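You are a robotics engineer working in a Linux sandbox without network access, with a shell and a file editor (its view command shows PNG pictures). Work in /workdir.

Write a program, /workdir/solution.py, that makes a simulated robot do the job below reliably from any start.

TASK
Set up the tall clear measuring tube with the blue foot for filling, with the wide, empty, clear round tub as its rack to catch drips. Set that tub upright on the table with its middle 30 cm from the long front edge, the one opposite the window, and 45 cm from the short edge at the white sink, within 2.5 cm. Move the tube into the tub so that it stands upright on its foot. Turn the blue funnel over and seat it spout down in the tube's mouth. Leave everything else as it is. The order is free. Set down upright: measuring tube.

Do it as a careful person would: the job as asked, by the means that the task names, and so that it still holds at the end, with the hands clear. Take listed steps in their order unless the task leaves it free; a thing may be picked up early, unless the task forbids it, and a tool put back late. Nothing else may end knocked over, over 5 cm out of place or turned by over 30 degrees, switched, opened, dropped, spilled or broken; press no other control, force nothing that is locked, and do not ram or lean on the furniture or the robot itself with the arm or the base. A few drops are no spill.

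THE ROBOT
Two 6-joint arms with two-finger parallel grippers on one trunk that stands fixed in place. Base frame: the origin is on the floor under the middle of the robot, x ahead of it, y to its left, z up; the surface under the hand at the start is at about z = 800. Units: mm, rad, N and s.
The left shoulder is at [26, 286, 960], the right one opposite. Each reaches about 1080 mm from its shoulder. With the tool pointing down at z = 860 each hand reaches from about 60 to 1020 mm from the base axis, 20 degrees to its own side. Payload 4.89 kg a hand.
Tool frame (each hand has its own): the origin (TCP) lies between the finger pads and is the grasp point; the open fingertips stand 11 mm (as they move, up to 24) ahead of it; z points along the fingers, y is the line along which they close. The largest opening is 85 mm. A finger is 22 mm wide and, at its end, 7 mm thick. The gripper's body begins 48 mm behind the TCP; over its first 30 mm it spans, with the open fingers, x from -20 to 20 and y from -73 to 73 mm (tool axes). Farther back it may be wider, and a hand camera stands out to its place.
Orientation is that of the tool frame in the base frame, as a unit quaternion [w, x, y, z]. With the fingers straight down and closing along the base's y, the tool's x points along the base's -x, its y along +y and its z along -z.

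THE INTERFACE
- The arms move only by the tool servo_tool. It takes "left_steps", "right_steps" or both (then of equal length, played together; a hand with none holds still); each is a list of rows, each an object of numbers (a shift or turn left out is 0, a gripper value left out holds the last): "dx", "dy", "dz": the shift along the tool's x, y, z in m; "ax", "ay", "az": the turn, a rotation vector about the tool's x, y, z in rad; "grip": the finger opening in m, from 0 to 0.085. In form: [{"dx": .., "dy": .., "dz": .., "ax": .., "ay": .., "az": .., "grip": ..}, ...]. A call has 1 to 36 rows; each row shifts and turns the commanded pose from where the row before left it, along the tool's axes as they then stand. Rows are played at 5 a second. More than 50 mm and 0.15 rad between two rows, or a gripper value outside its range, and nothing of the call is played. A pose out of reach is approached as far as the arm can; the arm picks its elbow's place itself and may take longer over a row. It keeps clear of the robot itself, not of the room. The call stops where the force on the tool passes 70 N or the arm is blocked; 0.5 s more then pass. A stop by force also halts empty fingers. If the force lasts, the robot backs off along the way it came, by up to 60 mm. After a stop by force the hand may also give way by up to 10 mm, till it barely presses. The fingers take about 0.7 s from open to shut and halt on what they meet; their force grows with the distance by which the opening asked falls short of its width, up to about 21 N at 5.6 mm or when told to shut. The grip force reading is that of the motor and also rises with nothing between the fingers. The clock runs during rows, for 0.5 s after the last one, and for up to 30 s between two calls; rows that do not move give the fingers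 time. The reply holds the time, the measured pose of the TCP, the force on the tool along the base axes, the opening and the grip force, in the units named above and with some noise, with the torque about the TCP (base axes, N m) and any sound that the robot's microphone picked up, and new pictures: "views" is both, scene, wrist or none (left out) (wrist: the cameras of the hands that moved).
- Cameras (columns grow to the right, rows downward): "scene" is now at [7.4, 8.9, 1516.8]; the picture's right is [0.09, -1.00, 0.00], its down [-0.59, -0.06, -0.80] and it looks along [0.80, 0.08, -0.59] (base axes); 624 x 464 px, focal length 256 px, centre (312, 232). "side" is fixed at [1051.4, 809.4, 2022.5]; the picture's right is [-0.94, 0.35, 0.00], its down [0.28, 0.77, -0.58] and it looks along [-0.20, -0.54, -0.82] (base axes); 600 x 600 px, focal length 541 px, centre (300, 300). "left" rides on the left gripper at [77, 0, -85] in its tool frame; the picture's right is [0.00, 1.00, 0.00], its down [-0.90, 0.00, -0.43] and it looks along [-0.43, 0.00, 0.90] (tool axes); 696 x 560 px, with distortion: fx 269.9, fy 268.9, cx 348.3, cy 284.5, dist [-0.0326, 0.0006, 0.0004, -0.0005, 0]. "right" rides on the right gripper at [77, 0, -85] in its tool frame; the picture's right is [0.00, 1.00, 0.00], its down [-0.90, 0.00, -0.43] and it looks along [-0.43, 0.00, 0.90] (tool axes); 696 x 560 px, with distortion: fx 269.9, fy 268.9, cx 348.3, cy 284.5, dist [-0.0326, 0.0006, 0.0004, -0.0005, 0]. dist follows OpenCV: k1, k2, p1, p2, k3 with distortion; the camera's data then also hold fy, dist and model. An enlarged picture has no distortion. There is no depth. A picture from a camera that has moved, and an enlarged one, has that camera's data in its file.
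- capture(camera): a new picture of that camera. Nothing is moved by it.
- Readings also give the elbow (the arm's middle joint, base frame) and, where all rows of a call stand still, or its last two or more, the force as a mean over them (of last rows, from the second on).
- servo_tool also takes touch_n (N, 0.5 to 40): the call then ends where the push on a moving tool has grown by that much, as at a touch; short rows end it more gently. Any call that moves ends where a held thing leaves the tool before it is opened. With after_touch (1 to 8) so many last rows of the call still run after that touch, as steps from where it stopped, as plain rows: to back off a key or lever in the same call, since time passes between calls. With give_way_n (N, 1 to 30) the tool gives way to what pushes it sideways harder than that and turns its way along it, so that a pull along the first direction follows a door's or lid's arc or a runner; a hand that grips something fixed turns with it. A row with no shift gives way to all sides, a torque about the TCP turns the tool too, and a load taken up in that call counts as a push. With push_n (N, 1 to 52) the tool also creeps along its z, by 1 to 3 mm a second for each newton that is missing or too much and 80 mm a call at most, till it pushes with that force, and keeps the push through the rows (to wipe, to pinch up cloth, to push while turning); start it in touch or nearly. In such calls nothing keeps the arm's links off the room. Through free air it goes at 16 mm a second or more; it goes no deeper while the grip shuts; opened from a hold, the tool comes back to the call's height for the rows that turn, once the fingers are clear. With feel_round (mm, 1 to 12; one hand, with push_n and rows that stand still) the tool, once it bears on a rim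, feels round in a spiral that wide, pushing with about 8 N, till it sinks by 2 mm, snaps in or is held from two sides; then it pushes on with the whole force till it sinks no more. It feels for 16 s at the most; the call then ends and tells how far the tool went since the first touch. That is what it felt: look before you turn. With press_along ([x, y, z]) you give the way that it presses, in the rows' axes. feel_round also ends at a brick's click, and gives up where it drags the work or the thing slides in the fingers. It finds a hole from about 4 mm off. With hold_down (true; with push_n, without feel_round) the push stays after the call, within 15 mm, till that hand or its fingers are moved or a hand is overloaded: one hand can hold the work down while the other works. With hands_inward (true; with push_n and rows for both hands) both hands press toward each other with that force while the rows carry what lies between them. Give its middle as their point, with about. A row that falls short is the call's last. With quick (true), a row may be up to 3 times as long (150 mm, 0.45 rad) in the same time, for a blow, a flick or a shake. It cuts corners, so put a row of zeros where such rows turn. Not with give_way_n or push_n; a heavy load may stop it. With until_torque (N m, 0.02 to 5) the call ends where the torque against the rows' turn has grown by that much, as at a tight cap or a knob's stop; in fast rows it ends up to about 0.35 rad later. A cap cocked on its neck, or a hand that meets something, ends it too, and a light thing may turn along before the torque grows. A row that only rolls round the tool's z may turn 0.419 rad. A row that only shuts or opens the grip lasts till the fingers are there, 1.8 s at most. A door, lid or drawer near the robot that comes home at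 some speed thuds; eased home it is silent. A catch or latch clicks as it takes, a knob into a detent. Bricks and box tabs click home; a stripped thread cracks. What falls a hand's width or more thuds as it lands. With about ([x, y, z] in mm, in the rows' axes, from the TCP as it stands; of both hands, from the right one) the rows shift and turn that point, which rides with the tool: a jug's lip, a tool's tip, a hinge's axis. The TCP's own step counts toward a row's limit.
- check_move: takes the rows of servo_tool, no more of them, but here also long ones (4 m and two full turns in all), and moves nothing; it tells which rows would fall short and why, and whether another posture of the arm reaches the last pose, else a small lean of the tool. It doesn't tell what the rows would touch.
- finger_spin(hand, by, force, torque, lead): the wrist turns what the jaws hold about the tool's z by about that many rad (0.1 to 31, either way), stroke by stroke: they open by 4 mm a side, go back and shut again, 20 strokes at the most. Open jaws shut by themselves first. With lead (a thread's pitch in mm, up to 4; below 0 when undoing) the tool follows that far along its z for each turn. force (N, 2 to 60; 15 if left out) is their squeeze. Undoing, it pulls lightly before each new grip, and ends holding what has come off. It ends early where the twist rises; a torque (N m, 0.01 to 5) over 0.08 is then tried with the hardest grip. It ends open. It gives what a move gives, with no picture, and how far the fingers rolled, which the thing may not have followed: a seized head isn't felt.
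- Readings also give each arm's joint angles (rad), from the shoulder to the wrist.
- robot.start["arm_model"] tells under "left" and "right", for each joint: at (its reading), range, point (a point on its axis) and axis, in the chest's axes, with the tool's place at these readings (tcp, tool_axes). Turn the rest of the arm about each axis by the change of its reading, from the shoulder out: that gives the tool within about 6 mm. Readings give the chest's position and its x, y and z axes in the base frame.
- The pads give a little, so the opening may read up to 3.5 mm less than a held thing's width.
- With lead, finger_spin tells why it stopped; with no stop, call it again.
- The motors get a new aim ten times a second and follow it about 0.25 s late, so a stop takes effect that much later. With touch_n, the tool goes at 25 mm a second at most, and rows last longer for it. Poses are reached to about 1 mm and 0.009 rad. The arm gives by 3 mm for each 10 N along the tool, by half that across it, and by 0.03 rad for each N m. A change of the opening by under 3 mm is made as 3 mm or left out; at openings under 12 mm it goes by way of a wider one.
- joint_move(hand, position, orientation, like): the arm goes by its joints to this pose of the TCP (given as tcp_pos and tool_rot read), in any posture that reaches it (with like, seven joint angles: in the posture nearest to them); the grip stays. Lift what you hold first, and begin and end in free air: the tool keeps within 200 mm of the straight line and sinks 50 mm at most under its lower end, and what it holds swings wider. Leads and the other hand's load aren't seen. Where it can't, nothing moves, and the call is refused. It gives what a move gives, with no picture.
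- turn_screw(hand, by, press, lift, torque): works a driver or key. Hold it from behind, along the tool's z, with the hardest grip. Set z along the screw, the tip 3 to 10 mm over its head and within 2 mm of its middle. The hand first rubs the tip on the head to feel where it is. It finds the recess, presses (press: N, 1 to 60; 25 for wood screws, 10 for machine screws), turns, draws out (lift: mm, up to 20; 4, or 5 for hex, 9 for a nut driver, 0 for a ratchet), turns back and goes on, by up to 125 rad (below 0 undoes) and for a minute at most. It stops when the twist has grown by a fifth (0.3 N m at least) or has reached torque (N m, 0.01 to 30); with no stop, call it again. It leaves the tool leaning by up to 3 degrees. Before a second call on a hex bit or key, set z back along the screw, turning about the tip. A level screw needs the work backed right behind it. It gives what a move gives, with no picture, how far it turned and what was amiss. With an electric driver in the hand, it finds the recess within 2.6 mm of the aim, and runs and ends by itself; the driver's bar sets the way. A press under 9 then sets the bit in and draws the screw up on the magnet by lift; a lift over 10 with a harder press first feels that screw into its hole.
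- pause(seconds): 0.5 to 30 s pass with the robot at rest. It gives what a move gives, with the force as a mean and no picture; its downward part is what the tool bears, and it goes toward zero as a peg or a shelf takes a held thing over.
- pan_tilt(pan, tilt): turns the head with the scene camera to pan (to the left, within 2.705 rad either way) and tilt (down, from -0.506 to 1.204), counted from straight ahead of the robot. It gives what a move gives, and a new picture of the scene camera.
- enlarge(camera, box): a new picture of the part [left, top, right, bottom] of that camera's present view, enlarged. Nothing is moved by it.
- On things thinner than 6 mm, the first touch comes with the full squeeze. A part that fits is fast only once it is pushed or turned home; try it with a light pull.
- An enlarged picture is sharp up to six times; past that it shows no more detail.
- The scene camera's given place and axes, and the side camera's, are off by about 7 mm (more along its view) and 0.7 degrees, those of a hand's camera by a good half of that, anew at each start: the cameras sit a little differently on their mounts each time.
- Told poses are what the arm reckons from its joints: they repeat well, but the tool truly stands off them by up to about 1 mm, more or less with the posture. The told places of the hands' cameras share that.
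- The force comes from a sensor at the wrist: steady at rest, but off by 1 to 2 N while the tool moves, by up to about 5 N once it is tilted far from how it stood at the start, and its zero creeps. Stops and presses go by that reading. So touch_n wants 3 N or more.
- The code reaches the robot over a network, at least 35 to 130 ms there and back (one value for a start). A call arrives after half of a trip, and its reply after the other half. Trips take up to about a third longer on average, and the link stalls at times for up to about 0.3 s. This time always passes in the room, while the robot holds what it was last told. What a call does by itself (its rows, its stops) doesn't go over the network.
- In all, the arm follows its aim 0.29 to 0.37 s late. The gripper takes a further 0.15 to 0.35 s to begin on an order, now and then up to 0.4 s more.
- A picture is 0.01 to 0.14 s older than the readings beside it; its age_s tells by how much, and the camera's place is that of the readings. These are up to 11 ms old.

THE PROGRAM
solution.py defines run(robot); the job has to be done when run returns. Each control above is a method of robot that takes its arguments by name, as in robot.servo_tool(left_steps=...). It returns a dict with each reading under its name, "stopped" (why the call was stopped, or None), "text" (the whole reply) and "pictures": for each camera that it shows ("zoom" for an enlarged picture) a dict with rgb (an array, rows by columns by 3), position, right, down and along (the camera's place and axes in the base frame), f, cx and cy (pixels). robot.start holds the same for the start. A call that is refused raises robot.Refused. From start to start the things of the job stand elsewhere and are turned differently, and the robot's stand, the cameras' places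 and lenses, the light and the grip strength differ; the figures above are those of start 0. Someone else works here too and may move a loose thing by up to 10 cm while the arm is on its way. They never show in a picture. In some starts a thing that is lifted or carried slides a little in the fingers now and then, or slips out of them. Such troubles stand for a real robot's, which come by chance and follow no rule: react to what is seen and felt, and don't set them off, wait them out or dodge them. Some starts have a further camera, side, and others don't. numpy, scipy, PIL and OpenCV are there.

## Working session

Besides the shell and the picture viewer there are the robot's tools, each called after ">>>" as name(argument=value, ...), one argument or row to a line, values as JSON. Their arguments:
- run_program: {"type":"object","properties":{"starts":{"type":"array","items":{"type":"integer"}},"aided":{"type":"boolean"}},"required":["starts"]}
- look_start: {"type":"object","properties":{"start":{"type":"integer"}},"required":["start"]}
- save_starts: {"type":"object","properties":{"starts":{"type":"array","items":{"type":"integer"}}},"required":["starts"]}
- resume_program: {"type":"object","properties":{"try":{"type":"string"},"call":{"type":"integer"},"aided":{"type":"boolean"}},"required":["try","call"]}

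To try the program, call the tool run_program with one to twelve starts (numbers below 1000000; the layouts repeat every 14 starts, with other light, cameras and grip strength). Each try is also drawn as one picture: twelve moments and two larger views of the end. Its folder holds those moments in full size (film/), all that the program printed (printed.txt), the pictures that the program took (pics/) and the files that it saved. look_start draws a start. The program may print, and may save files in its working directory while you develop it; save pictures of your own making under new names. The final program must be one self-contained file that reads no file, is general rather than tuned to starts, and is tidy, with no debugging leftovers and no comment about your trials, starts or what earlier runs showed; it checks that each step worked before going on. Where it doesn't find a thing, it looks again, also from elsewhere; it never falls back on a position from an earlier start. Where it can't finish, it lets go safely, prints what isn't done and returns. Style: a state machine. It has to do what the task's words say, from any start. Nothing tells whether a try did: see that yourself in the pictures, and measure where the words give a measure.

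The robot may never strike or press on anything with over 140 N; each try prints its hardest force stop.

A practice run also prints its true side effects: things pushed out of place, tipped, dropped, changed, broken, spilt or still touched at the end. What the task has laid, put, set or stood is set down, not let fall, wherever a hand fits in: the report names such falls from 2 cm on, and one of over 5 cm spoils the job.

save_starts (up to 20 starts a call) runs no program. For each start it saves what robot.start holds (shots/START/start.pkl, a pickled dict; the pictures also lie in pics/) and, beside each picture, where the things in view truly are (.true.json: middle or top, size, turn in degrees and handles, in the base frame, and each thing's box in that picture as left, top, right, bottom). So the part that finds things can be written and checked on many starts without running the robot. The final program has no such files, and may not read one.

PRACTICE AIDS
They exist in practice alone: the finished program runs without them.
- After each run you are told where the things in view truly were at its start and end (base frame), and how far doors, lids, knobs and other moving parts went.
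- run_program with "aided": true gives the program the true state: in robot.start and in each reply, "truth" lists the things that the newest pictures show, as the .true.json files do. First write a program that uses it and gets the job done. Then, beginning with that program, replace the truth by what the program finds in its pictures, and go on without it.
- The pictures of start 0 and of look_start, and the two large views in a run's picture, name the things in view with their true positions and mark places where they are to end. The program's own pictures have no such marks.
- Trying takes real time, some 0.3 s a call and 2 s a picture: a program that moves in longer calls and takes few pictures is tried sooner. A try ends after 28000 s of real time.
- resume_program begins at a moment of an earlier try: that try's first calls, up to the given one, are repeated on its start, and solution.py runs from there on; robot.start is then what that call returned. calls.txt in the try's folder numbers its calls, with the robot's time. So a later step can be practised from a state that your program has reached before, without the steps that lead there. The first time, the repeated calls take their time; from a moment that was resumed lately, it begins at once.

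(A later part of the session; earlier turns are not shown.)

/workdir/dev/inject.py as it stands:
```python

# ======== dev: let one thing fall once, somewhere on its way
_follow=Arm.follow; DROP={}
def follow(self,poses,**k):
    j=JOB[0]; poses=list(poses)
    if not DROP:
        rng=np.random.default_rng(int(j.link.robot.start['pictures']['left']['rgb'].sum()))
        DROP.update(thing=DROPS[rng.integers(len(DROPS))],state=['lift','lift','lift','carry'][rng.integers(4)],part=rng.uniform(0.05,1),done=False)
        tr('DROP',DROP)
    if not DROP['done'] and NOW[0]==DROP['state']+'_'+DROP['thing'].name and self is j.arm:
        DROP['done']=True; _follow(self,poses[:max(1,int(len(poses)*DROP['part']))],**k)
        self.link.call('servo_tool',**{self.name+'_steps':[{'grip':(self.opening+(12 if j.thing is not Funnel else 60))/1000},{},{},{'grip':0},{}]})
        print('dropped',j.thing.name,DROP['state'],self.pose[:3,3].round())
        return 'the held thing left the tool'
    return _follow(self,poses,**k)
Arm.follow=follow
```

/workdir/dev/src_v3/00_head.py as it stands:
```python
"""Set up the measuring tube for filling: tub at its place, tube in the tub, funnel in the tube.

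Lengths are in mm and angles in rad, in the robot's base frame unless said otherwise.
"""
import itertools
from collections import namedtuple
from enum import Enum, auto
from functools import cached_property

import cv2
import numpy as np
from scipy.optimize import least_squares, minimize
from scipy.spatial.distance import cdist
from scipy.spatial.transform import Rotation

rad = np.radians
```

```bash
cd /workdir && ls src dev && wc -l src/*.py && grep -n "def grip" -A22 src/30_arm.py && cat dev/build.sh
```

```text
dev:
aid1.py
build.sh
col.pkl
e1.py
e2.py
ed.py
endm.py
exp1.py
inject.py
kin.py
lib.py
marg.py
meas.py
mont.py
mv.py
o.png
sc_a.png
sc_b.png
sc_c.png
side.png
sim.py
sim2.py
sol_ok_020.py
src_v1
src_v2
src_v3
summ.py
t1.py
t10.py
t11.py
t12.py
t13.py
t14.py
t15.py
t16.py
t17.py
t18.py
t19.py
t2.py
t20.py
t21.py
t22.py
t23.py
t24.py
t25.py
t26.py
t27.py
t28.py
t29.py
t3.py
t30.py
t31.py
t32.py
t4.py
t5.py
t6.py
t7.py
t8.py
t9.py
tab.py
tr.sh
trace.py
v.py
z.png

src:
00_head.py
10_geometry.py
20_things.py
30_arm.py
40_plan.py
50_view.py
55_table.py
60_fit.py
70_job.py
   23 src/00_head.py
  105 src/10_geometry.py
  113 src/20_things.py
  198 src/30_arm.py
  235 src/40_plan.py
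  103 src/50_view.py
  125 src/55_table.py
  159 src/60_fit.py
  444 src/70_job.py
 1505 total
179:    def grip(self, *openings):
180-        """Set the fingers to these openings, one after the other."""
181-        rows = [row for opening in openings for row in ({"grip": opening / 1000}, {})]
182-        self.link.call("servo_tool", **{f"{self.name}_steps": rows + [{}]})
183-
184-    def home(self, flipped):
185-        """A pose high up and off to the arm's own side."""
186-        if flipped:
187-            return make_pose(tool_axes(-0.3 * self.side, rad(25), True), (560, 330 * self.side, 1240))
188-        return make_pose(tool_axes(0, rad(90)), (440, 340 * self.side, 1260))
189-
190-    def flip(self):
191-        """From the home pose of one wrist posture to that of the other."""
192-        flipped = not self.flipped
193-        pose = self.home(flipped)
194-        x, y, z, w = Rotation.from_matrix(pose[:3, :3]).as_quat().tolist()
195-        self.link.call("joint_move", hand=self.name, position=pose[:3, 3].tolist(), orientation=[w, x, y, z],
196-                       like=np.insert(self.solve(pose, flipped), 2, 0.0).tolist())
197-        if self.flipped != flipped:
198-            raise Trouble(f"the {self.name} wrist did not change its posture")
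#!/bin/sh
cd /workdir
if [ "$1" = dev ]; then cat src/*.py dev/trace.py > solution.py
elif [ "$1" = drop ]; then cat src/*.py dev/trace.py dev/inject.py > solution.py; echo "DROPS=[$2]" >> solution.py
else cat src/*.py > solution.py; fi
python3 -m py_compile solution.py
```

```bash
cd /workdir && cat dev/tr.sh; dev/tr.sh 024_start7 approach_tub 30
```

```text
#!/bin/sh
# tr.sh run from-pattern lines
sed -n "/$2/,\$p" /workdir/runs/$1/trace.txt | grep -v "fit Cup\|true goal" | awk '!(/fit .* n 8/ && ++c>400)' | uniq -w 42 | sed 's/array//g; s/  */ /g' | cut -c1-170 | head -$3
approach_tub call 20 t 36.7 None
 fit Tub pic 8 n 1 q 1.00 seen 121 pos [1078.6 289.1 800. ] d [0.3 0.2 0. ] tilt 0.0
 fit Tub pic 9 n 1 q 1.00 seen 103 pos [1079.3 288.5 800. ] d [ 1. -0.5 0. ] tilt 0.0
 fit Tub pic 10 n 1 q 1.00 seen 95 pos [1079.2 288.3 800. ] d [-0.1 -0.1 0. ] tilt 0.0
 fit Tub pic 11 n 1 q 0.99 seen 89 pos [1079.2 287.9 800. ] d [-0.1 -0.6 0. ] tilt 0.0
 fit Tub pic 12 n 1 q 1.00 seen 79 pos [1079.3 288. 800. ] d [ 0. -0.4 0. ] tilt 0.0
grip_tub call 31 t 58.8 ('left', False, 44.0)
 truth tub [1079.0, 284.0, 850.0] yaw 29.0 tilt 4 [799.0, 901.0]
slide_tub call 32 t 61.0 ('left', False, 5.6)
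 truth tub [991.0, 310.0, 851.0] yaw 29.0 tilt 4 [799.0, 902.0]
 truth tub [988.0, 309.0, 846.0] yaw 29.0 tilt 0 [800.0, 892.0]
inspect_tub call 35 t 68.2 ('left', False, 44.0)
 fit Tub pic 14 n 2 q 0.99 seen 228 pos [988.2 309.1 800. ] d [-2.3 -4.7 0. ] tilt 0.0
 poses [('tub', ([988.2, 309.1, 800. ]), 0), ('tube', ([ 568. , -245.8, 800. ]), 0), ('funnel', ([923.5, 156.5, 800. ]), 0)] goal [828.8 -44. 800. ] cups 1
choose_tub call 41 t 84.8 None
approach_tub call 41 t 84.8 None
 fit Tub pic 15 n 1 q 1.00 seen 121 pos [987.8 308.8 800. ] d [-0.5 -0.3 0. ] tilt 0.0
 fit Tub pic 16 n 1 q 1.00 seen 110 pos [987.8 307.4 800. ] d [-0.4 -1.7 0. ] tilt 0.0
 fit Tub pic 17 n 1 q 1.00 seen 103 pos [988. 307.6 800. ] d [0.2 0.2 0. ] tilt 0.0
 fit Tub pic 18 n 1 q 1.00 seen 100 pos [987.8 307.8 800. ] d [-0. 0.3 0. ] tilt 0.0
 fit Tub pic 19 n 1 q 0.99 seen 83 pos [987.7 308. 800. ] d [-0.2 0.6 0. ] tilt 0.0
grip_tub call 52 t 98.8 ('left', False, 44.0)
 truth tub [987.0, 306.0, 846.0] yaw 27.0 tilt 0 [800.0, 893.0]
lift_tub call 53 t 100.8 ('left', False, 12.9)
 truth tub [987.0, 306.0, 914.0] yaw 26.0 tilt 1 [867.0, 962.0]
 held Tub pic 20 n 1 q 0.99 seen 77 lead [985.4 305.1 868.6] d [-2.2 -2.1 0.4] turn 0.7
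carry_tub call 55 t 103.0 ('left', False, 12.9)
 truth tub [826.0, -44.0, 905.0] yaw -22.0 tilt 1 [858.0, 953.0]
aim_tub call 56 t 107.4 ('left', False, 12.9)
 held Tub pic 22 n 2 q 0.95 seen 161 lead [824.5 -44. 859.7] d [-3.4 -0.5 0.5] turn 0.5
```

```bash
cd /workdir && cat src/00_head.py src/10_geometry.py src/20_things.py src/30_arm.py
```

```text
"""Set up the measuring tube for filling: tub at its place, tube in the tub, funnel in the tube.

The hands' cameras survey the table. The three things are then moved one at a time:

    SURVEY -> CHOOSE -> APPROACH -> GRIP -> LIFT -> CARRY -> AIM -> PUT or SEAT -> INSPECT -> CHOOSE ...

A tub that is too far off to be lifted safely is first drawn nearer (SLIDE). A step that fails its
check leads to RECOVER, which frees the hand and has the table surveyed again.

Lengths are in mm and angles in rad, in the robot's base frame unless said otherwise.
"""
import itertools
from collections import namedtuple
from enum import Enum, auto
from functools import cached_property

import cv2
import numpy as np
from scipy.optimize import least_squares, minimize
from scipy.spatial.distance import cdist
from scipy.spatial.transform import Rotation

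rad = np.radians


# ---------------------------------------------------------------- geometry

UP = np.array([0.0, 0.0, 1.0])


def unit(vector):
    return np.asarray(vector, float) / np.linalg.norm(vector)


def level(angle):
    """The level unit vector with this heading."""
    return np.array([np.cos(angle), np.sin(angle), 0.0])


def turn(rotation_vector):
    return cv2.Rodrigues(np.asarray(rotation_vector, float))[0]


def turn_between(first, second):
    """The rotation vector from one pose to another, in the axes of the first."""
    return Rotation.from_matrix(first[:3, :3].T @ second[:3, :3]).as_rotvec()


def make_pose(axes=np.eye(3), position=(0, 0, 0)):
    pose = np.eye(4)
    pose[:3, :3], pose[:3, 3] = axes, position
    return pose


def axis_pose(position, axis=UP):
    """The pose of a round thing whose own z runs along axis."""
    axis = unit(axis)
    x = unit(np.cross([0, 1, 0] if abs(axis[1]) < 0.9 else [1, 0, 0], axis))
    return make_pose(np.column_stack([x, np.cross(axis, x), axis]), position)


def tool_axes(heading, pitch, camera_up=False):
    """Tool axes for fingers that point along heading, pitched down, and close level."""
    z = level(heading) * np.cos(pitch) - UP * np.sin(pitch)
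    y = level(heading + np.pi / 2) * (-1 if camera_up else 1)
    return np.column_stack([np.cross(y, z), y, z])


def shifted(pose, shift):
    return make_pose(pose[:3, :3], pose[:3, 3] + shift)


def backed(pose, distance):
    """The pose, drawn back along its own z."""
    return shifted(pose, -distance * pose[:3, 2])


def spun(pose, angle):
    """The pose, turned about its own z."""
    return pose @ make_pose(turn(UP * angle))


def apply(pose, points):
    return np.asarray(points, float) @ pose[:3, :3].T + pose[:3, 3]


def angle_between(first, second):
    return float(np.arccos(np.clip(unit(first) @ unit(second), -1, 1)))


def righted(pose, target):
    """The target, turned about its own axis to lie nearest to the pose."""
    x = target[:3, :3].T @ pose[:3, 0]
    return spun(target, np.arctan2(x[1], x[0]))


def level_distance(first, second):
    return float(np.linalg.norm(np.asarray(first)[:2] - np.asarray(second)[:2]))


def box(xs, ys, zs):
    return np.array(list(itertools.product(xs, ys, zs)), float)


def ring(radius, height, count=24):
    angles = np.arange(count) * 2 * np.pi / count
    return np.column_stack([radius * np.cos(angles), radius * np.sin(angles),
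                            np.full(count, float(height))])


def rings(*profile):
    return np.vstack([ring(radius, height, 48) for radius, height in profile])


def balls(*groups):
    """Rows of x, y, z, radius, from pairs of points and their radius."""
    return np.vstack([np.column_stack([np.atleast_2d(points), np.full(len(np.atleast_2d(points)), radius)])
                      for points, radius in groups]).astype(float)


def moved_balls(pose, group):
    return np.column_stack([apply(pose, group[:, :3]), group[:, 3]])


def gap_between(first, second):
    if len(first) == 0 or len(second) == 0:
        return np.inf
    return float((cdist(first[:, :3], second[:, :3]) - first[:, 3:] - second[:, 3]).min())


# ---------------------------------------------------------------- the things
# Each has its own frame: z is its axis, and the origin lies on the face that it first stands on.
#   opening      how wide the fingers are as they come around it
#   held_widths  the least and the greatest opening at which they really hold it
#   middle       its centre of weight
#   lead         the point that goes first when it is put in its place
#   sag          how far it may tip about the line along the finger pads
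#   bulk         balls that cover it
#   parts        convex parts, as points, each with the cue that sets it off from what lies behind
#   marks        points in and around it, with the cue that is strong (+) or weak (-) there
#   rests        the ways it can lie on the table: the tilt in degrees, and the height of its origin

TABLE_Z = 800.0
GOAL_FROM_SINK_EDGE, GOAL_FROM_FRONT_EDGE = 450.0, 300.0
HEADINGS = rad(np.arange(0, 360, 10))


class Tub:
    name = "tub"
    floor, floor_radius = 4.0, 53.0
    opening, held_widths = 44.0, (2.0, 24.0)
    middle, lead, sag = 40 * UP, 0 * UP, 0.15
    bulk = balls((ring(72, 82, 20), 13), (ring(60, 50, 14), 14), (ring(44, 14, 12), 14))
    parts = [("milky", rings((76.5, 92), (80, 84), (80, 82)))]
    marks = [("pale", ring(76, 86, 48), 1), ("pale", rings((92, 86), (56, 86)), -1),
             ("red", ring(30, 40, 8), -1)]
    rests = [(0, 0), (72, 50), (180, 92)]

    @staticmethod
    def grasps():
        """Pinches of the rim along the sloping wall, with their costs.

        A leaning hand reaches farther but holds worse, and its camera should then be on the upper side.
        """
        slope, leans = rad(8), rad([0, -20, 20, -35, 35, -48, 48, -58, 58])
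        for angle, side, lean in itertools.product(HEADINGS, (1, -1), leans):
            out = level(angle)
            z = -np.cos(slope) * UP - np.sin(slope) * out
            y = side * (np.cos(slope) * out - np.sin(slope) * UP)
            axes = np.column_stack([np.cross(y, z), y, z]) @ turn([0, lean, 0])
            cost = 3 + 4 * abs(lean) + 2 * (axes[2, 0] < 0) if lean else 0.0
            yield make_pose(axes, 74 * out + (85 if lean else 80) * UP), cost


class Tube:
    name = "tube"
    height = 250.0
    opening, held_widths = 64.0, (24.0, 36.0)
    middle, lead, sag = 90 * UP, 0 * UP, 0.02
    bulk = balls((np.outer(np.arange(20, 241, 20), UP), 17), (ring(22, 11, 6), 11))
    parts = [("deep blue", rings((29.5, 0), (29.5, 5))), ("milky", rings((15.5, 5), (15.5, 250)))]
    marks = [("blue", ring(23, 4, 12), 1), ("blue", ring(42, 4, 12), -1),
             ("pale", np.outer(np.arange(50, 250, 20), UP), 0.5),
             ("pale", np.vstack([ring(30, z, 6) for z in range(50, 250, 40)]), -0.5)]
    rests = [(0, 0), (93, 28.5), (80, 29), (62, 27), (46, 23)]

    @staticmethod
    def grasps():
        """Grips with their costs. The best slant toward the foot, so that the hand's camera sees it."""
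        kinds = ((200, 45, False, 0.0), (220, 60, False, 0.7), (200, 30, False, 1.0), (150, 30, False, 1.5),
                 (180, 10, False, 2.0), (150, 0, True, 2.5), (100, 30, True, 2.5), (100, 10, True, 2.5),
                 (180, -15, True, 3.0))
        for angle, (height, pitch, camera_up, cost) in itertools.product(HEADINGS, kinds):
            yield make_pose(tool_axes(angle, rad(pitch), camera_up), height * UP), cost


class Funnel:
    name = "funnel"
    seat, grip_height = 63.0, 85.0
    opening, held_widths = 64.0, (9.0, 26.0)
    middle, lead, sag = 30 * UP, 124 * UP, 0.02
    bulk = balls((ring(50, 12, 14), 12), (ring(26, 32, 8), 14), ((0, 0, 52), 18),
                 (np.outer([75, 90, 105, 118], UP), 9))
    parts = [("deep blue", rings((57, 0), (57, 4.5), (8.5, 69.5))),
             ("deep blue", rings((8.5, 69.5), (5.5, 123.5)))]
    marks = [("blue", np.vstack([ring(48, 4, 16), ring(28, 32, 8), np.outer([55, 70, 85, 100, 115], UP)]), 1),
             ("blue", np.vstack([ring(70, 4, 16), ring(30, 100, 8)]), -1)]
    rests = [(0, 0), (113, 54)]

    @staticmethod
    def grasps():
        """Grips across the root of the spout, with the hand's camera on the side of the tip."""
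        for angle, (pitch, cost) in itertools.product(HEADINGS, ((8, 0.0), (20, 1.5), (-10, 2.0), (-25, 3.0))):
            yield make_pose(tool_axes(angle, rad(pitch), True), Funnel.grip_height * UP), cost


class Cup:
    """The small clear cups are no part of the job; they are found only to keep off them."""
    bulk = balls((np.outer([25, 55], UP), 34), (ring(28, 72, 8), 11))
    parts = [("milky", rings((25, 0), (37, 80)))]
    marks = [("pale", ring(35, 78, 24), 1), ("pale", ring(50, 78, 24), -1)]


class Table:
    """The table's corner at the sink, and the directions of the front and the sink edge from it."""

    def __init__(self, corner, heading):
        self.corner = np.array([corner[0], corner[1], TABLE_Z])
        self.heading = heading
        self.along, self.inward = level(heading), level(heading - np.pi / 2)

    def point(self, along, inward):
        return self.corner + np.multiply.outer(along, self.along) + np.multiply.outer(inward, self.inward)

    def coordinates(self, points):
        offset = np.asarray(points) - self.corner
        return offset @ self.along, offset @ self.inward

    @property
    def goal(self):
        return self.point(GOAL_FROM_SINK_EDGE, GOAL_FROM_FRONT_EDGE)


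# ---------------------------------------------------------------- the arms

class Trouble(Exception):
    """A step did not go as planned; the job looks again and decides anew."""


class Link:
    """The robot, with its latest readings."""

    def __init__(self, robot):
        self.robot = robot
        self.readings = dict(robot.start)

    def call(self, control, **arguments):
        try:
            reply = getattr(self.robot, control)(**arguments)
        except self.robot.Refused as refusal:
            raise Trouble(f"{control} was refused: {refusal}") from refusal
        self.readings.update(reply)
        return reply


class Arm:
    """One arm: its kinematics, its bulk and its moves.

    The wrist has two postures. The plain one reaches farthest with the fingers down; the
    flipped one carries the wrist above the hand, so that level fingers get near the table.
    """

    MOVING = [0, 1, 3, 4, 5, 6]
    HAND = balls(([(0, y, -58) for y in (-55, -28, 0, 28, 55)], 22),
                 ([(0, 0, z) for z in (-100, -135, -170, -205)], 44),
                 ((0, 0, -242), 52), ((85, 0, -95), 26), ((-48, 0, -90), 28))
    CAMERA = np.array([77.0, 0.0, -85.0])

    def __init__(self, link, name):
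        self.link, self.name = link, name
        self.side = 1 if name == "left" else -1
        model = link.readings["arm_model"][name]
        points = np.array(model["point"])[self.MOVING]
        across = unit(model["axis"][1])
        self.limits = np.array(model["range"])[self.MOVING]
        self.base = points[0] + link.readings["chest position"]
        self.upper = np.linalg.norm(np.cross(points[2] - points[1], across))
        self.fore = np.linalg.norm(points[3] - points[2])
        self.offset = abs((points[4] - points[0]) @ across)
        self.wrist = abs((points[5] - points[4]) @ unit(model["axis"][5]))
        self.hand = abs((np.array(model["tcp"]) - points[4]) @ unit(model["axis"][6]))

    # -- readings

    @property
    def pose(self):
        w, x, y, z = self.link.readings[f"{self.name}_tool_rot"]
        return make_pose(Rotation.from_quat([x, y, z, w]).as_matrix(),
                         self.link.readings[f"{self.name}_tcp_pos"])

    @property
    def joints(self):
        return np.array(self.link.readings[f"{self.name}_joint angles"])[self.MOVING]

    @property
    def flipped(self):
        return bool(self.joints[4] < 0)

    @property
    def opening(self):
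        return self.link.readings[f"{self.name}_width"]

    @property
    def present_bulk(self):
        return np.vstack(self.bulk(self.joints, self.opening))

    # -- kinematics

    def forward(self, q):
        """The tool's pose, the elbow and the forearm's end at these joint angles."""
        ahead = level(-self.side * q[0])
        inward = -self.side * np.array([-ahead[1], ahead[0], 0.0])
        elbow = self.base + self.upper * (np.sin(q[1]) * ahead + np.cos(q[1]) * UP)
        end = elbow + self.fore * (np.sin(q[1] + q[2]) * ahead + np.cos(q[1] + q[2]) * UP)
        pitch = q[1] + q[2] - q[3]
        swivel = np.cos(pitch) * ahead - np.sin(pitch) * UP
        z = np.cos(q[4]) * inward - np.sin(q[4]) * (np.sin(pitch) * ahead + np.cos(pitch) * UP)
        axes = np.column_stack([-swivel, np.cross(swivel, z), z]) @ turn(-self.side * q[5] * UP)
        tcp = end + self.offset * inward + self.wrist * swivel + self.hand * z
        return make_pose(axes, tcp), elbow, end

    def solve(self, pose, flipped):
        """Joint angles for a tool pose, or None if it lies at or past the arm's limits."""
        x, z = pose[:3, 0], pose[:3, 2]
        centre = pose[:3, 3] - self.hand * z - self.base
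        distance = np.hypot(centre[0], centre[1])
        if distance < self.offset + 60:
            return None
        heading = np.arctan2(centre[1], centre[0]) + self.side * np.arcsin(self.offset / distance)
        ahead = level(heading)
        inward = -self.side * level(heading + np.pi / 2)
        bend = np.arccos(np.clip(z @ inward, -1, 1)) * (-1 if flipped else 1)
        if not 0.35 < abs(bend) < 2.75:
            return None
        pitch = np.arctan2(-(z @ ahead) / np.sin(bend), -z[2] / np.sin(bend))
        swivel = np.cos(pitch) * ahead - np.sin(pitch) * UP
        end = centre - self.wrist * swivel
        out, high = end @ ahead, end[2]
        cosine = (out ** 2 + high ** 2 - self.upper ** 2 - self.fore ** 2) / (2 * self.upper * self.fore)
        if abs(cosine) > 0.965:
            return None
        elbow = np.arccos(cosine)
        shoulder = np.arctan2(out, high) - np.arctan2(self.fore * np.sin(elbow),
                                                      self.upper + self.fore * cosine)
        wrist = (shoulder + elbow - pitch - self.limits[3, 0]) % (2 * np.pi) + self.limits[3, 0]
        roll = -self.side * np.arctan2(np.cross(x, swivel) @ z, -(swivel @ x))
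        q = np.array([-self.side * heading, shoulder, elbow, wrist, bend, roll])
        inside = np.all(q > self.limits[:, 0] + 0.03) and np.all(q < self.limits[:, 1] - 0.03)
        return q if inside else None

    def bulk(self, q, opening):
        """Balls that cover the forearm, the wrist and the hand, and balls for the fingers."""
        pose, elbow, end = self.forward(q)
        centre = pose[:3, 3] - self.hand * pose[:3, 2]
        inward = -self.side * level(np.pi / 2 - self.side * q[0])
        joint = end + self.offset * inward
        arm = balls((np.linspace(elbow, end, 7), 52), (np.linspace(end, joint, 3), 55),
                    ((joint + centre) / 2, 50))
        fingers = balls(([(0, side * (opening / 2 + 5), 4) for side in (-1, 1)], 12),
                        ([(0, side * (opening / 2 + 12), -24) for side in (-1, 1)], 16))
        return np.vstack([arm, moved_balls(pose, self.HAND)]), moved_balls(pose, fingers)

    # -- moves

    def follow(self, poses, step=45.0, swing=0.13, **options):
        """Play a finely sampled way with a soft start and end. Tell why it stopped, if it did."""
        poses = [self.pose] + list(poses)
        lengths = [max(np.linalg.norm(b[:3, 3] - a[:3, 3]) / step,
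                       np.linalg.norm(turn_between(a, b)) / swing, 1e-6)
                   for a, b in zip(poses, poses[1:])]
        marks = np.concatenate([[0], np.cumsum(lengths)])
        count = int(np.ceil(marks[-1])) + 2
        pace = np.minimum(1, np.minimum(np.arange(1, count + 1), np.arange(count, 0, -1)) / 3)
        while pace.sum() < marks[-1]:
            pace = np.insert(pace, len(pace) // 2, 1.0)
        rows, last = [], poses[0]
        for mark in np.cumsum(pace) / pace.sum() * marks[-1]:
            i = min(np.searchsorted(marks, mark, "right") - 1, len(lengths) - 1)
            part = (mark - marks[i]) / lengths[i]
            a, b = poses[i], poses[i + 1]
            here = make_pose(a[:3, :3] @ turn(part * turn_between(a, b)),
                             a[:3, 3] + part * (b[:3, 3] - a[:3, 3]))
            values = np.concatenate([last[:3, :3].T @ (here[:3, 3] - last[:3, 3]) / 1000,
                                     turn_between(last, here)])
            rows.append(dict(zip(("dx", "dy", "dz", "ax", "ay", "az"), values.tolist())))
            last = here
        for first in range(0, len(rows), 36):
            reply = self.link.call("servo_tool", **{f"{self.name}_steps": rows[first:first + 36]}, **options)
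            if reply["stopped"]:
                return reply["stopped"]
        miss = np.linalg.norm(self.pose[:3, 3] - poses[-1][:3, 3])
        if miss > 12 or np.linalg.norm(turn_between(self.pose, poses[-1])) > 0.06:
            return "it fell short of its aim"
        return None

    def go(self, poses, **options):
        """Follow a way that has to be played to its end."""
        stopped = self.follow(poses, **options)
        if stopped:
            raise Trouble(f"the {self.name} arm stopped: {stopped}")

    def glide(self, pose, step=20.0):
        """Go straight to a pose."""
        self.go([pose], step=step, swing=0.08)

    def feel(self, pose, step=2.0):
        """Go slowly and straight toward a pose. Tell whether something was met on the way."""
        return self.follow([pose], step=step, swing=0.02, touch_n=3.0) is not None

    def grip(self, *openings):
        """Set the fingers to these openings, one after the other."""
        rows = [row for opening in openings for row in ({"grip": opening / 1000}, {})]
        self.link.call("servo_tool", **{f"{self.name}_steps": rows + [{}]})

    def home(self, flipped):
        """A pose high up and off to the arm's own side."""
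        if flipped:
            return make_pose(tool_axes(-0.3 * self.side, rad(25), True), (560, 330 * self.side, 1240))
        return make_pose(tool_axes(0, rad(90)), (440, 340 * self.side, 1260))

    def flip(self):
        """From the home pose of one wrist posture to that of the other."""
        flipped = not self.flipped
        pose = self.home(flipped)
        x, y, z, w = Rotation.from_matrix(pose[:3, :3]).as_quat().tolist()
        self.link.call("joint_move", hand=self.name, position=pose[:3, 3].tolist(), orientation=[w, x, y, z],
                       like=np.insert(self.solve(pose, flipped), 2, 0.0).tolist())
        if self.flipped != flipped:
            raise Trouble(f"the {self.name} wrist did not change its posture")
```

```bash
cd /workdir && cat src/70_job.py
```

```text
class Eyes:
    """The hands' cameras, with what is known of their mounts and their colour casts."""

    def __init__(self, link, arms):
        self.link, self.arms = link, arms
        self.mounts, self.casts = {}, {}

    def look(self, arm):
        picture = self.link.call("capture", camera=arm.name)["pictures"][arm.name]
        others = [other.present_bulk for other in self.arms if other is not arm]
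        view = View(picture, arm.name, arm.pose, arm.opening, np.vstack(others))
        if self.mounts:
            self.correct(view)
        return view

    def learn(self, views):
        """Work out the mounts and the casts from overlapping views of the table."""
        self.mounts = calibrate(views)
        for camera in self.mounts:
            self.casts[camera] = np.median(np.vstack([view.log_colour[view.free > 0][::20] for view in views
                                                      if view.camera == camera]), axis=0)
        for view in views:
            self.correct(view)

    def correct(self, view):
        view.place(self.mounts[view.camera])
        view.cast = self.casts[view.camera]
        view.mask(4)


# ---------------------------------------------------------------- the job

class State(Enum):
    SURVEY = auto()
    CHOOSE = auto()
    APPROACH = auto()
    GRIP = auto()
    SLIDE = auto()
    LIFT = auto()
    CARRY = auto()
    AIM = auto()
    PUT = auto()
    SEAT = auto()
    INSPECT = auto()
    RECOVER = auto()
    END = auto()


# Places of each hand from which its camera covers the reachable top: x, y, z, heading and pitch in degrees.
VIEWPOINTS = {
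    "left": [(660, 80, 1200, -45, 80), (860, 260, 1170, 10, 75),
             (870, 370, 1150, -60, 65), (720, 150, 1150, 40, 70)],
    "right": [(470, -200, 1200, 45, 85), (560, -20, 1170, -30, 75),
              (560, -400, 1150, 70, 65), (630, -90, 1150, 20, 65)]}
STACK = [Tub, Tube, Funnel]
FOUND, STILL_THERE = 0.6, 0.45      # the least quality of a fit: to find a thing, and to know it again
MOST_TROUBLES, MOST_MOVES = 12, 20


class Job:
    """The state machine. Each state is a method that does its step, checks it and names the next state."""

    def __init__(self, robot):
        self.link = Link(robot)
        self.arms = [Arm(self.link, "left"), Arm(self.link, "right")]
        self.eyes = Eyes(self.link, self.arms)
        self.planner = Planner(self.arms)
        self.poses = self.planner.poses
        self.troubles, self.moves = [], 0
        self.thing = self.arm = None    # what is being moved, and by which arm
        self.plan = None                # how it is taken
        self.aside = None               # where it goes, if not to its final place
        self.backing_out = False        # whether it is set aside because of a trouble
        self.in_hand = None             # its pose in the tool frame, while it is held
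        self.slid = False               # whether it has left the pose in which it was gripped
        self.tool = None                # the tool pose at which it is to be set down

    def run(self):
        state = State.SURVEY
        while state is not State.END and len(self.troubles) < MOST_TROUBLES + 4:
            try:
                state = getattr(self, state.name.lower())()
            except Trouble as trouble:
                self.note(f"{state.name.lower()}: {trouble}")
                state = State.RECOVER
        self.report()

    def note(self, trouble):
        print(trouble)
        self.troubles.append(trouble)

    def hopeless(self):
        return len(self.troubles) >= MOST_TROUBLES or any(self.troubles.count(one) >= 5 for one in self.troubles)

    def report(self):
        steps = {"the tub is not at its place": self.tub_placed(),
                 "the tube does not stand in the tub": self.tube_in_tub(),
                 "the funnel is not seated in the tube": self.funnel_seated(),
                 "the last state could not be checked": not self.planner.unsure}
        undone = [words for words, done in steps.items() if not done]
        if undone:
            print("Not done: " + "; ".join(undone))
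        else:
            print("Done: the tub is at its place, with the tube in it and the funnel seated.")

    # -- what holds

    def upright(self, thing):
        return thing in self.poses and angle_between(self.poses[thing][:3, 2], UP) < rad(6)

    def tub_placed(self):
        allowed = 19 if self.tube_in_tub() else 10
        return self.upright(Tub) and level_distance(self.poses[Tub][:3, 3], self.planner.table.goal) < allowed

    def tube_in_tub(self):
        return (self.upright(Tub) and self.upright(Tube)
                and level_distance(self.poses[Tube][:3, 3], self.poses[Tub][:3, 3]) < Tub.floor_radius - 25)

    def mouth(self):
        return apply(self.poses[Tube], Tube.height * UP)

    def seated_pose(self):
        return axis_pose(self.mouth() + Funnel.seat * UP, -UP)

    def funnel_seated(self):
        if not self.upright(Tube) or Funnel not in self.poses:
            return False
        pose = self.poses[Funnel]
        return (angle_between(pose[:3, 2], -UP) < rad(14)
                and np.linalg.norm(apply(pose, Funnel.seat * UP) - self.mouth()) < 10)

    def hinders(self, other, thing):
        """Whether one thing has to go before another can be brought to its place."""
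        pose, place = self.poses[other], moved_balls(axis_pose(self.planner.table.goal), Tub.bulk)
        return (level_distance(apply(pose, other.middle), self.poses[Tub][:3, 3]) < 75
                or thing is Tub and gap_between(moved_balls(pose, other.bulk), place) < 12)

    def other_arm(self):
        return next(arm for arm in self.arms if arm is not self.arm)

    def holding(self):
        return self.in_hand is not None and self.arm.opening > self.thing.held_widths[0]

    def check_held(self):
        if not self.holding():
            raise Trouble(f"the {self.thing.name} is no longer in the hand")

    def support(self):
        """The thing on which the one being moved is to rest, if any."""
        return None if self.aside is not None else {Tub: None, Tube: Tub, Funnel: Tube}[self.thing]

    def seating(self):
        return self.support() is Tube

    def target(self):
        """The pose in which the thing is to be let go."""
        if self.aside is not None:
            return self.aside
        if self.thing is Tub:
            return axis_pose(self.planner.table.goal)
        if self.thing is Tube:
            return axis_pose(apply(self.poses[Tub], Tub.floor * UP))
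        return axis_pose(self.mouth() + UP * (self.grip_height() + 18), -UP)

    def grip_height(self):
        """How far from its wide end the funnel is held."""
        return Funnel.grip_height if self.in_hand is None else np.linalg.inv(self.in_hand)[2, 3]

    # -- seeing

    def look_from(self, arm, tool, flipped=None):
        self.planner.travel(arm, tool, flipped)
        return self.eyes.look(arm)

    def look_at_stack(self, arm, place, keep_off=()):
        point = np.array([place[0], place[1], TABLE_Z + 150])
        return self.look_from(arm, self.planner.best_view(arm, point, rad(42), 440, keep_off=keep_off))

    def sweep(self, attempt):
        """Pictures from all viewpoints. Each further attempt looks from other places."""
        views, swing = [], rad([0, 25, -25][attempt % 3])
        for arm in self.arms:
            self.planner.go_home(arm)
        for arm in self.arms:
            for x, y, z, heading, pitch in VIEWPOINTS[arm.name]:
                axes = tool_axes(rad(heading) + swing, rad(pitch))
                for tool in (make_pose(axes, (x, y, z + rise)) for rise in (0, 60, 120)):
                    q = arm.solve(tool, False)
                    if q is not None and self.planner.clearance(arm, q, self.planner.obstacles(arm)) > 35:
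                        views.append(self.look_from(arm, tool, flipped=False))
                        break
            self.planner.go_home(arm)
        return views

    def settled(self, thing, pose, views):
        """Fit a thing that rests on the table, or on the tub's floor."""
        if thing is Tube and pose[2, 2] > 0.99:
            inside = self.upright(Tub) and level_distance(pose[:3, 3], self.poses[Tub][:3, 3]) < Tub.floor_radius
            pose = shifted(pose, UP * (TABLE_Z + Tub.floor * inside - pose[2, 3]))
        return fit(thing, pose, views, ON_TABLE)

    def seated_fit(self, views):
        return fit(Funnel, self.seated_pose(), views, FREE, make_pose(position=self.mouth()))

    def confirm(self, thing, views, within):
        """Make sure that a thing is still where it was, and give its pose as these views show it."""
        found = self.settled(thing, self.poses[thing], views)
        moved = np.linalg.norm(apply(found.pose, thing.middle) - apply(self.poses[thing], thing.middle))
        if found.quality < STILL_THERE or moved > within:
            raise Trouble(f"the {thing.name} is not seen where it should be")
        return found.pose

    def find_in_hand(self, views):
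        """Make sure that the thing is still held, and follow it if it has slid between the fingers."""
        self.check_held()
        thing, tool = self.thing, self.arm.pose
        pose = tool @ self.in_hand
        found = fit_held(thing, pose, views, tool)
        if found.quality < 0.35:
            raise Trouble(f"it can't be seen how the {thing.name} sits in the hand")
        shift = apply(np.linalg.inv(pose) @ found.pose, thing.lead) - thing.lead
        swing = angle_between(pose[:3, 2], found.pose[:3, 2])
        if self.slid or np.linalg.norm(shift * [1, 1, 0.6]) > 4.5 or swing > rad(4.5):
            self.in_hand, self.slid = np.linalg.inv(tool) @ found.pose, True
        if self.seating() and self.grip_height() > Funnel.grip_height + 13:
            raise Trouble("the funnel has slid, and too little of its spout is free")

    def find_all(self, views):
        """Look for the things all over the table. Give the names of those that are not found."""
        search, missing = Search(views, self.planner.table), []
        self.planner.cups = [one.pose for one in search.fits(Cup, [(0, 0)], ON_TABLE) if one.quality > STILL_THERE]
        for thing in STACK:
            fits = [self.settled(thing, one.pose, views) for one in search.fits(thing, thing.rests[:1], ON_TABLE)]
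            if thing is Funnel and self.upright(Tube):
                fits.append(self.seated_fit(views))
            if all(one.quality < FOUND + 0.1 for one in fits):
                fits += search.fits(thing, thing.rests[1:], FREE)
            best = max(fits, key=lambda one: one.quality, default=None)
            if best is not None and best.quality >= FOUND:
                self.poses[thing] = best.pose
            else:
                self.poses.pop(thing, None)
                missing.append(thing.name)
        return missing

    # -- the states

    def survey(self):
        """Find the table and the three things."""
        self.planner.unsure = True
        for attempt in range(3):
            views = self.sweep(len(self.troubles) + attempt)
            if self.planner.table is None:
                self.eyes.learn(views)
                self.planner.table = find_table(views)
            missing = self.find_all(views)
            if not missing:
                self.planner.unsure = False
                return State.CHOOSE
            print("survey: not found: " + ", ".join(missing))
        return State.END

    def choose(self):
        """Decide what to move next, and how. What is in the way or lies awkwardly is first set aside."""
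        done = [self.tub_placed(), self.tube_in_tub(), self.funnel_seated()]
        if all(done) or self.moves >= MOST_MOVES:
            return State.END
        self.moves += 1
        thing = STACK[done.index(False)]
        in_the_way = [other for other in STACK[:STACK.index(thing):-1] if self.hinders(other, thing)]
        self.thing = in_the_way[0] if in_the_way else thing
        for spot in ([] if in_the_way else [None]) + self.planner.free_spots(self.thing)[:60:12]:
            self.aside = spot
            self.plan = self.planner.best_grip(self.thing, self.target())
            if self.plan:
                return State.APPROACH
        raise Trouble(f"no hand can take the {self.thing.name} where it lies")

    def approach(self):
        """Bring the open fingers around the thing, looking on the way that it has not been moved."""
        thing, planner, plan = self.thing, self.planner, self.plan
        self.arm = arm = plan.arm
        grasp = np.linalg.inv(self.poses[thing]) @ plan.tool
        overview = planner.best_view(arm, apply(self.poses[thing], thing.middle), rad(65), 400)
        self.confirm(thing, [self.look_from(arm, overview)], within=12)
        arm.grip(thing.opening)
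        near = self.look_from(arm, backed(plan.tool, APPROACH), plan.flipped)
        self.poses[thing] = self.confirm(thing, [near], within=12)
        for back in (70, 35, 0):
            arm.glide(backed(self.poses[thing] @ grasp, back))
            self.confirm(thing, [self.eyes.look(arm)], within=12)
        return State.GRIP

    def grip(self):
        """Shut the fingers, and check that their opening fits the thing."""
        thing, arm = self.thing, self.arm
        arm.grip(0)
        if not thing.held_widths[0] < arm.opening < thing.held_widths[1]:
            raise Trouble(f"the fingers shut to {arm.opening:.0f} mm, which does not fit the {thing.name}")
        self.in_hand, self.slid = np.linalg.inv(arm.pose) @ self.poses[thing], False
        leaning = angle_between(arm.pose[:3, 2], -UP) > rad(15)
        return State.SLIDE if thing is Tub and self.upright(Tub) and leaning else State.LIFT

    def slide(self):
        """Draw a far tub along the table to where an upright hand can take it."""
        arm = self.arm
        shift = self.planner.way_nearer(arm)
        if shift is None:
            return State.LIFT
        end = shifted(arm.pose, shift)
        arm.go([shifted(arm.pose, 2 * UP), shifted(end, 2 * UP), end], step=12)
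        self.check_held()
        self.let_go(shifted(self.poses[Tub], shift))
        return State.INSPECT

    def lift(self):
        """Raise the thing a little, and see how it sits in the hand."""
        arm = self.arm
        arm.glide(shifted(arm.pose, self.planner.way_up(arm, self.thing)), step=15)
        self.find_in_hand([self.eyes.look(arm)])
        return State.CARRY

    def carry(self):
        """Bring the thing over its target. The funnel is turned over on the way."""
        thing, arm = self.thing, self.arm
        self.tool = self.planner.best_put(arm, arm.flipped, thing, self.in_hand, self.target())[1]
        if self.tool is None:
            raise Trouble(f"the {thing.name} can't be set down as it sits in the hand")
        self.planner.travel(arm, shifted(self.tool, UP * hover_height(thing)), held=thing, in_hand=self.in_hand)
        return State.AIM

    def aim(self):
        """With the other hand watching, bring the thing just over its target."""
        thing, arm, watcher = self.thing, self.arm, self.other_arm()
        keep_off = [group for tool in way_out(self.tool, self.seating())
                    for group in arm.bulk(arm.solve(tool, arm.flipped), thing.opening)]
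        self.poses[thing] = arm.pose @ self.in_hand
        watched = self.look_at_stack(watcher, self.target()[:3, 3], keep_off)
        for last in (False, True):
            self.find_in_hand([watched, self.eyes.look(arm)])
            if self.support():
                self.confirm(self.support(), [watched], within=10)
            tool = righted(arm.pose @ self.in_hand, self.target()) @ np.linalg.inv(self.in_hand)
            if (np.linalg.norm(turn_between(self.tool, tool)) > rad(12)
                    or self.planner.put_cost(arm, arm.flipped, thing, tool, self.seating()) is None):
                arm.glide(shifted(arm.pose, UP * max(0, self.tool[2, 3] + hover_height(thing) - arm.pose[2, 3])))
                self.planner.go_home(watcher)
                self.note(f"aim: the {thing.name} has turned in the hand")
                return State.RECOVER if self.hopeless() else State.CARRY
            self.tool = tool
            arm.go([shifted(tool, UP * (34 if self.seating() else 20))], step=5, swing=0.04, touch_n=6.0)
            if not last:
                watched = self.eyes.look(watcher)
        return State.SEAT if self.seating() else State.PUT

    def put(self):
        """Lower the thing till it stands, and let go. A touch that comes early has to be felt twice."""
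        arm = self.arm
        for _ in range(6):
            before = arm.pose[2, 3]
            touched = arm.feel(shifted(self.tool, -16 * UP))
            self.check_held()
            if not touched:
                break
            if arm.pose[2, 3] < self.tool[2, 3] + 5 or arm.pose[2, 3] > before - 2.5:
                self.let_go(righted(arm.pose @ self.in_hand, self.target()))
                return State.RECOVER if self.backing_out else State.INSPECT
        raise Trouble(f"the {self.thing.name} did not touch down where it should")

    def seat(self):
        """Lead the spout into the mouth, and let the cone sink on the parting fingers till the tube has it."""
        arm = self.arm
        for across, ahead in ((0, 0), (0, -6), (0, 6), (-6, 0), (6, 0)):
            tool = self.tool @ make_pose(position=(0, across, ahead))
            arm.glide(shifted(tool, 32 * UP))
            arm.feel(tool, step=3)
            self.check_held()
            if arm.pose[2, 3] < tool[2, 3] + 8:
                self.poses[Funnel], self.in_hand = self.seated_pose(), None
                _, sunk, clear = way_out(tool, seating=True)
                arm.grip(*np.arange(arm.opening + 3, 47, 4))
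                arm.glide(sunk, step=2)
                arm.grip(72)
                arm.glide(clear)
                return State.INSPECT
            arm.glide(shifted(tool, 32 * UP))
        raise Trouble("the spout did not enter the tube")

    def let_go(self, pose):
        """Open the fingers on a thing that stands at this pose, and draw them back."""
        self.poses[self.thing], self.in_hand = pose, None
        self.arm.grip(self.thing.opening)
        self.arm.glide(backed(self.arm.pose, APPROACH))

    def inspect(self):
        """Look with both hands at what has been set down, and at what it stands on."""
        place = self.poses[self.thing][:3, 3]
        views = [self.look_at_stack(arm, place) for arm in sorted(self.arms, key=lambda arm: arm is self.arm)]
        for thing in STACK[:STACK.index(self.thing) + 1] if self.aside is None else [self.thing]:
            if thing is Funnel and self.aside is None:
                found = self.seated_fit(views)
                if found.quality < STILL_THERE:
                    raise Trouble("the funnel is not seen in the tube")
                self.poses[Funnel] = found.pose
            else:
                self.poses[thing] = self.confirm(thing, views, within=20)
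        for arm in self.arms:
            self.planner.go_home(arm)
        self.arm = None
        return State.CHOOSE

    def recover(self):
        """Set down what is held, draw the hand away, and look at everything anew."""
        thing, arm, planner = self.thing, self.arm, self.planner
        self.link.call("pause", seconds=1.5)
        if self.holding() and not self.backing_out:
            self.backing_out = True
            arm.glide(shifted(arm.pose, 50 * UP))
            self.poses[thing] = arm.pose @ self.in_hand
            planner.go_home(self.other_arm())
            for spot in planner.free_spots(thing)[:60]:
                if planner.best_put(arm, arm.flipped, thing, self.in_hand, spot)[1] is not None:
                    self.aside = spot
                    return State.CARRY
        if self.holding():
            arm.feel(shifted(arm.pose, -UP * max(0.0, planner.headroom(arm.present_bulk) - 4)), step=5)
        self.in_hand, self.backing_out = None, False
        if arm is not None:
            self.arm = None
            planner.failed_grips.append(self.plan.tool)
            arm.grip(max(arm.opening, thing.opening))
            planner.withdraw(arm, thing)
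        planner.unsure = True
        if not self.hopeless():
            return State.SURVEY
        for arm in self.arms:
            planner.go_home(arm)
        return State.END


def run(robot):
    Job(robot).run()
```

```bash
cd /workdir && grep -n "Refused\|refused\|recover" -B12 -A6 runs/024_start7/trace.txt | sed 's/array//g; s/  */ /g' | cut -c1-200 | head -70; cat runs/024_start7/printed.txt | head -30
```

```text
107- truth tube [608.0, -122.0, 945.0] yaw 175.0 tilt 0 [820.0, 1070.0]
108-put_tube call 123 t 209.4 ('left', False, 30.0)
109- stopped: stopped in row 15 (left hand): the force on the tool changed by as much as was asked; the commanded pose now lies on the row's line, as far along as the tool got [-0.3, 2.7, 1.8] [-0.1, 
110- truth tube [608.0, -123.0, 925.0] yaw 175.0 tilt 0 [800.0, 1050.0]
111-inspect_tube call 126 t 217.2 ('left', False, 64.4)
112- fit Tube pic 50 n 2 q 0.94 seen 282 pos [ 607.7 -123.8 800. ] d [-0.2 0.1 0. ] tilt 0.0
113- poses [('tub', ([827.6, -44.6, 800. ]), 0), ('tube', ([ 607.7, -123.8, 800. ]), 0), ('funnel', ([923.5, 156.5, 800. ]), 0)] goal [883.8 -89. 800. ] cups 1
114- true goal [884.1 -91.6 800. ]
115-choose_tube call 131 t 225.4 None
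116-approach_tub call 131 t 225.4 None
117- fit Tub pic 51 n 1 q 1.00 seen 121 pos [814.3 -44. 800. ] d [-13.3 0.6 0. ] tilt 0.0
118-## approach: the tub is not seen where it should be
119:recover_tub call 133 t 229.6 ('right', False, 85.1)
120:## recover: servo_tool was refused: 0.0851 is not a number from 0 to 0.085
121:recover_tub call 134 t 231.8 None
122-survey_tub call 135 t 233.9 None
123- fit Cup pic 59 n 8 q 0.71 seen 344 pos [1112.3 37.3 800. ] d [ 2. -0.6 0. ] tilt 0.0
124- fit Tub pic 59 n 8 q 0.99 seen 801 pos [814. -43.9 800. ] d [-2.7 -1. 0. ] tilt 0.0
125- fit Tub pic 59 n 8 q 0.99 seen 802 pos [814. -43.9 800. ] d [0. 0. 0.] tilt 0.0
126- fit Tube pic 59 n 8 q 0.96 seen 604 pos [ 607.9 -123.9 800. ] d [ 3.5 -3.6 0. ] tilt 0.0
127- fit Tube pic 59 n 8 q 0.96 seen 606 pos [ 607.9 -123.9 800. ] d [ 0. -0. 0.] tilt 0.0
approach: the tub is not seen where it should be
recover: servo_tool was refused: 0.0851 is not a number from 0 to 0.085
Done: the tub is at its place, with the tube in it and the funnel seated.
```

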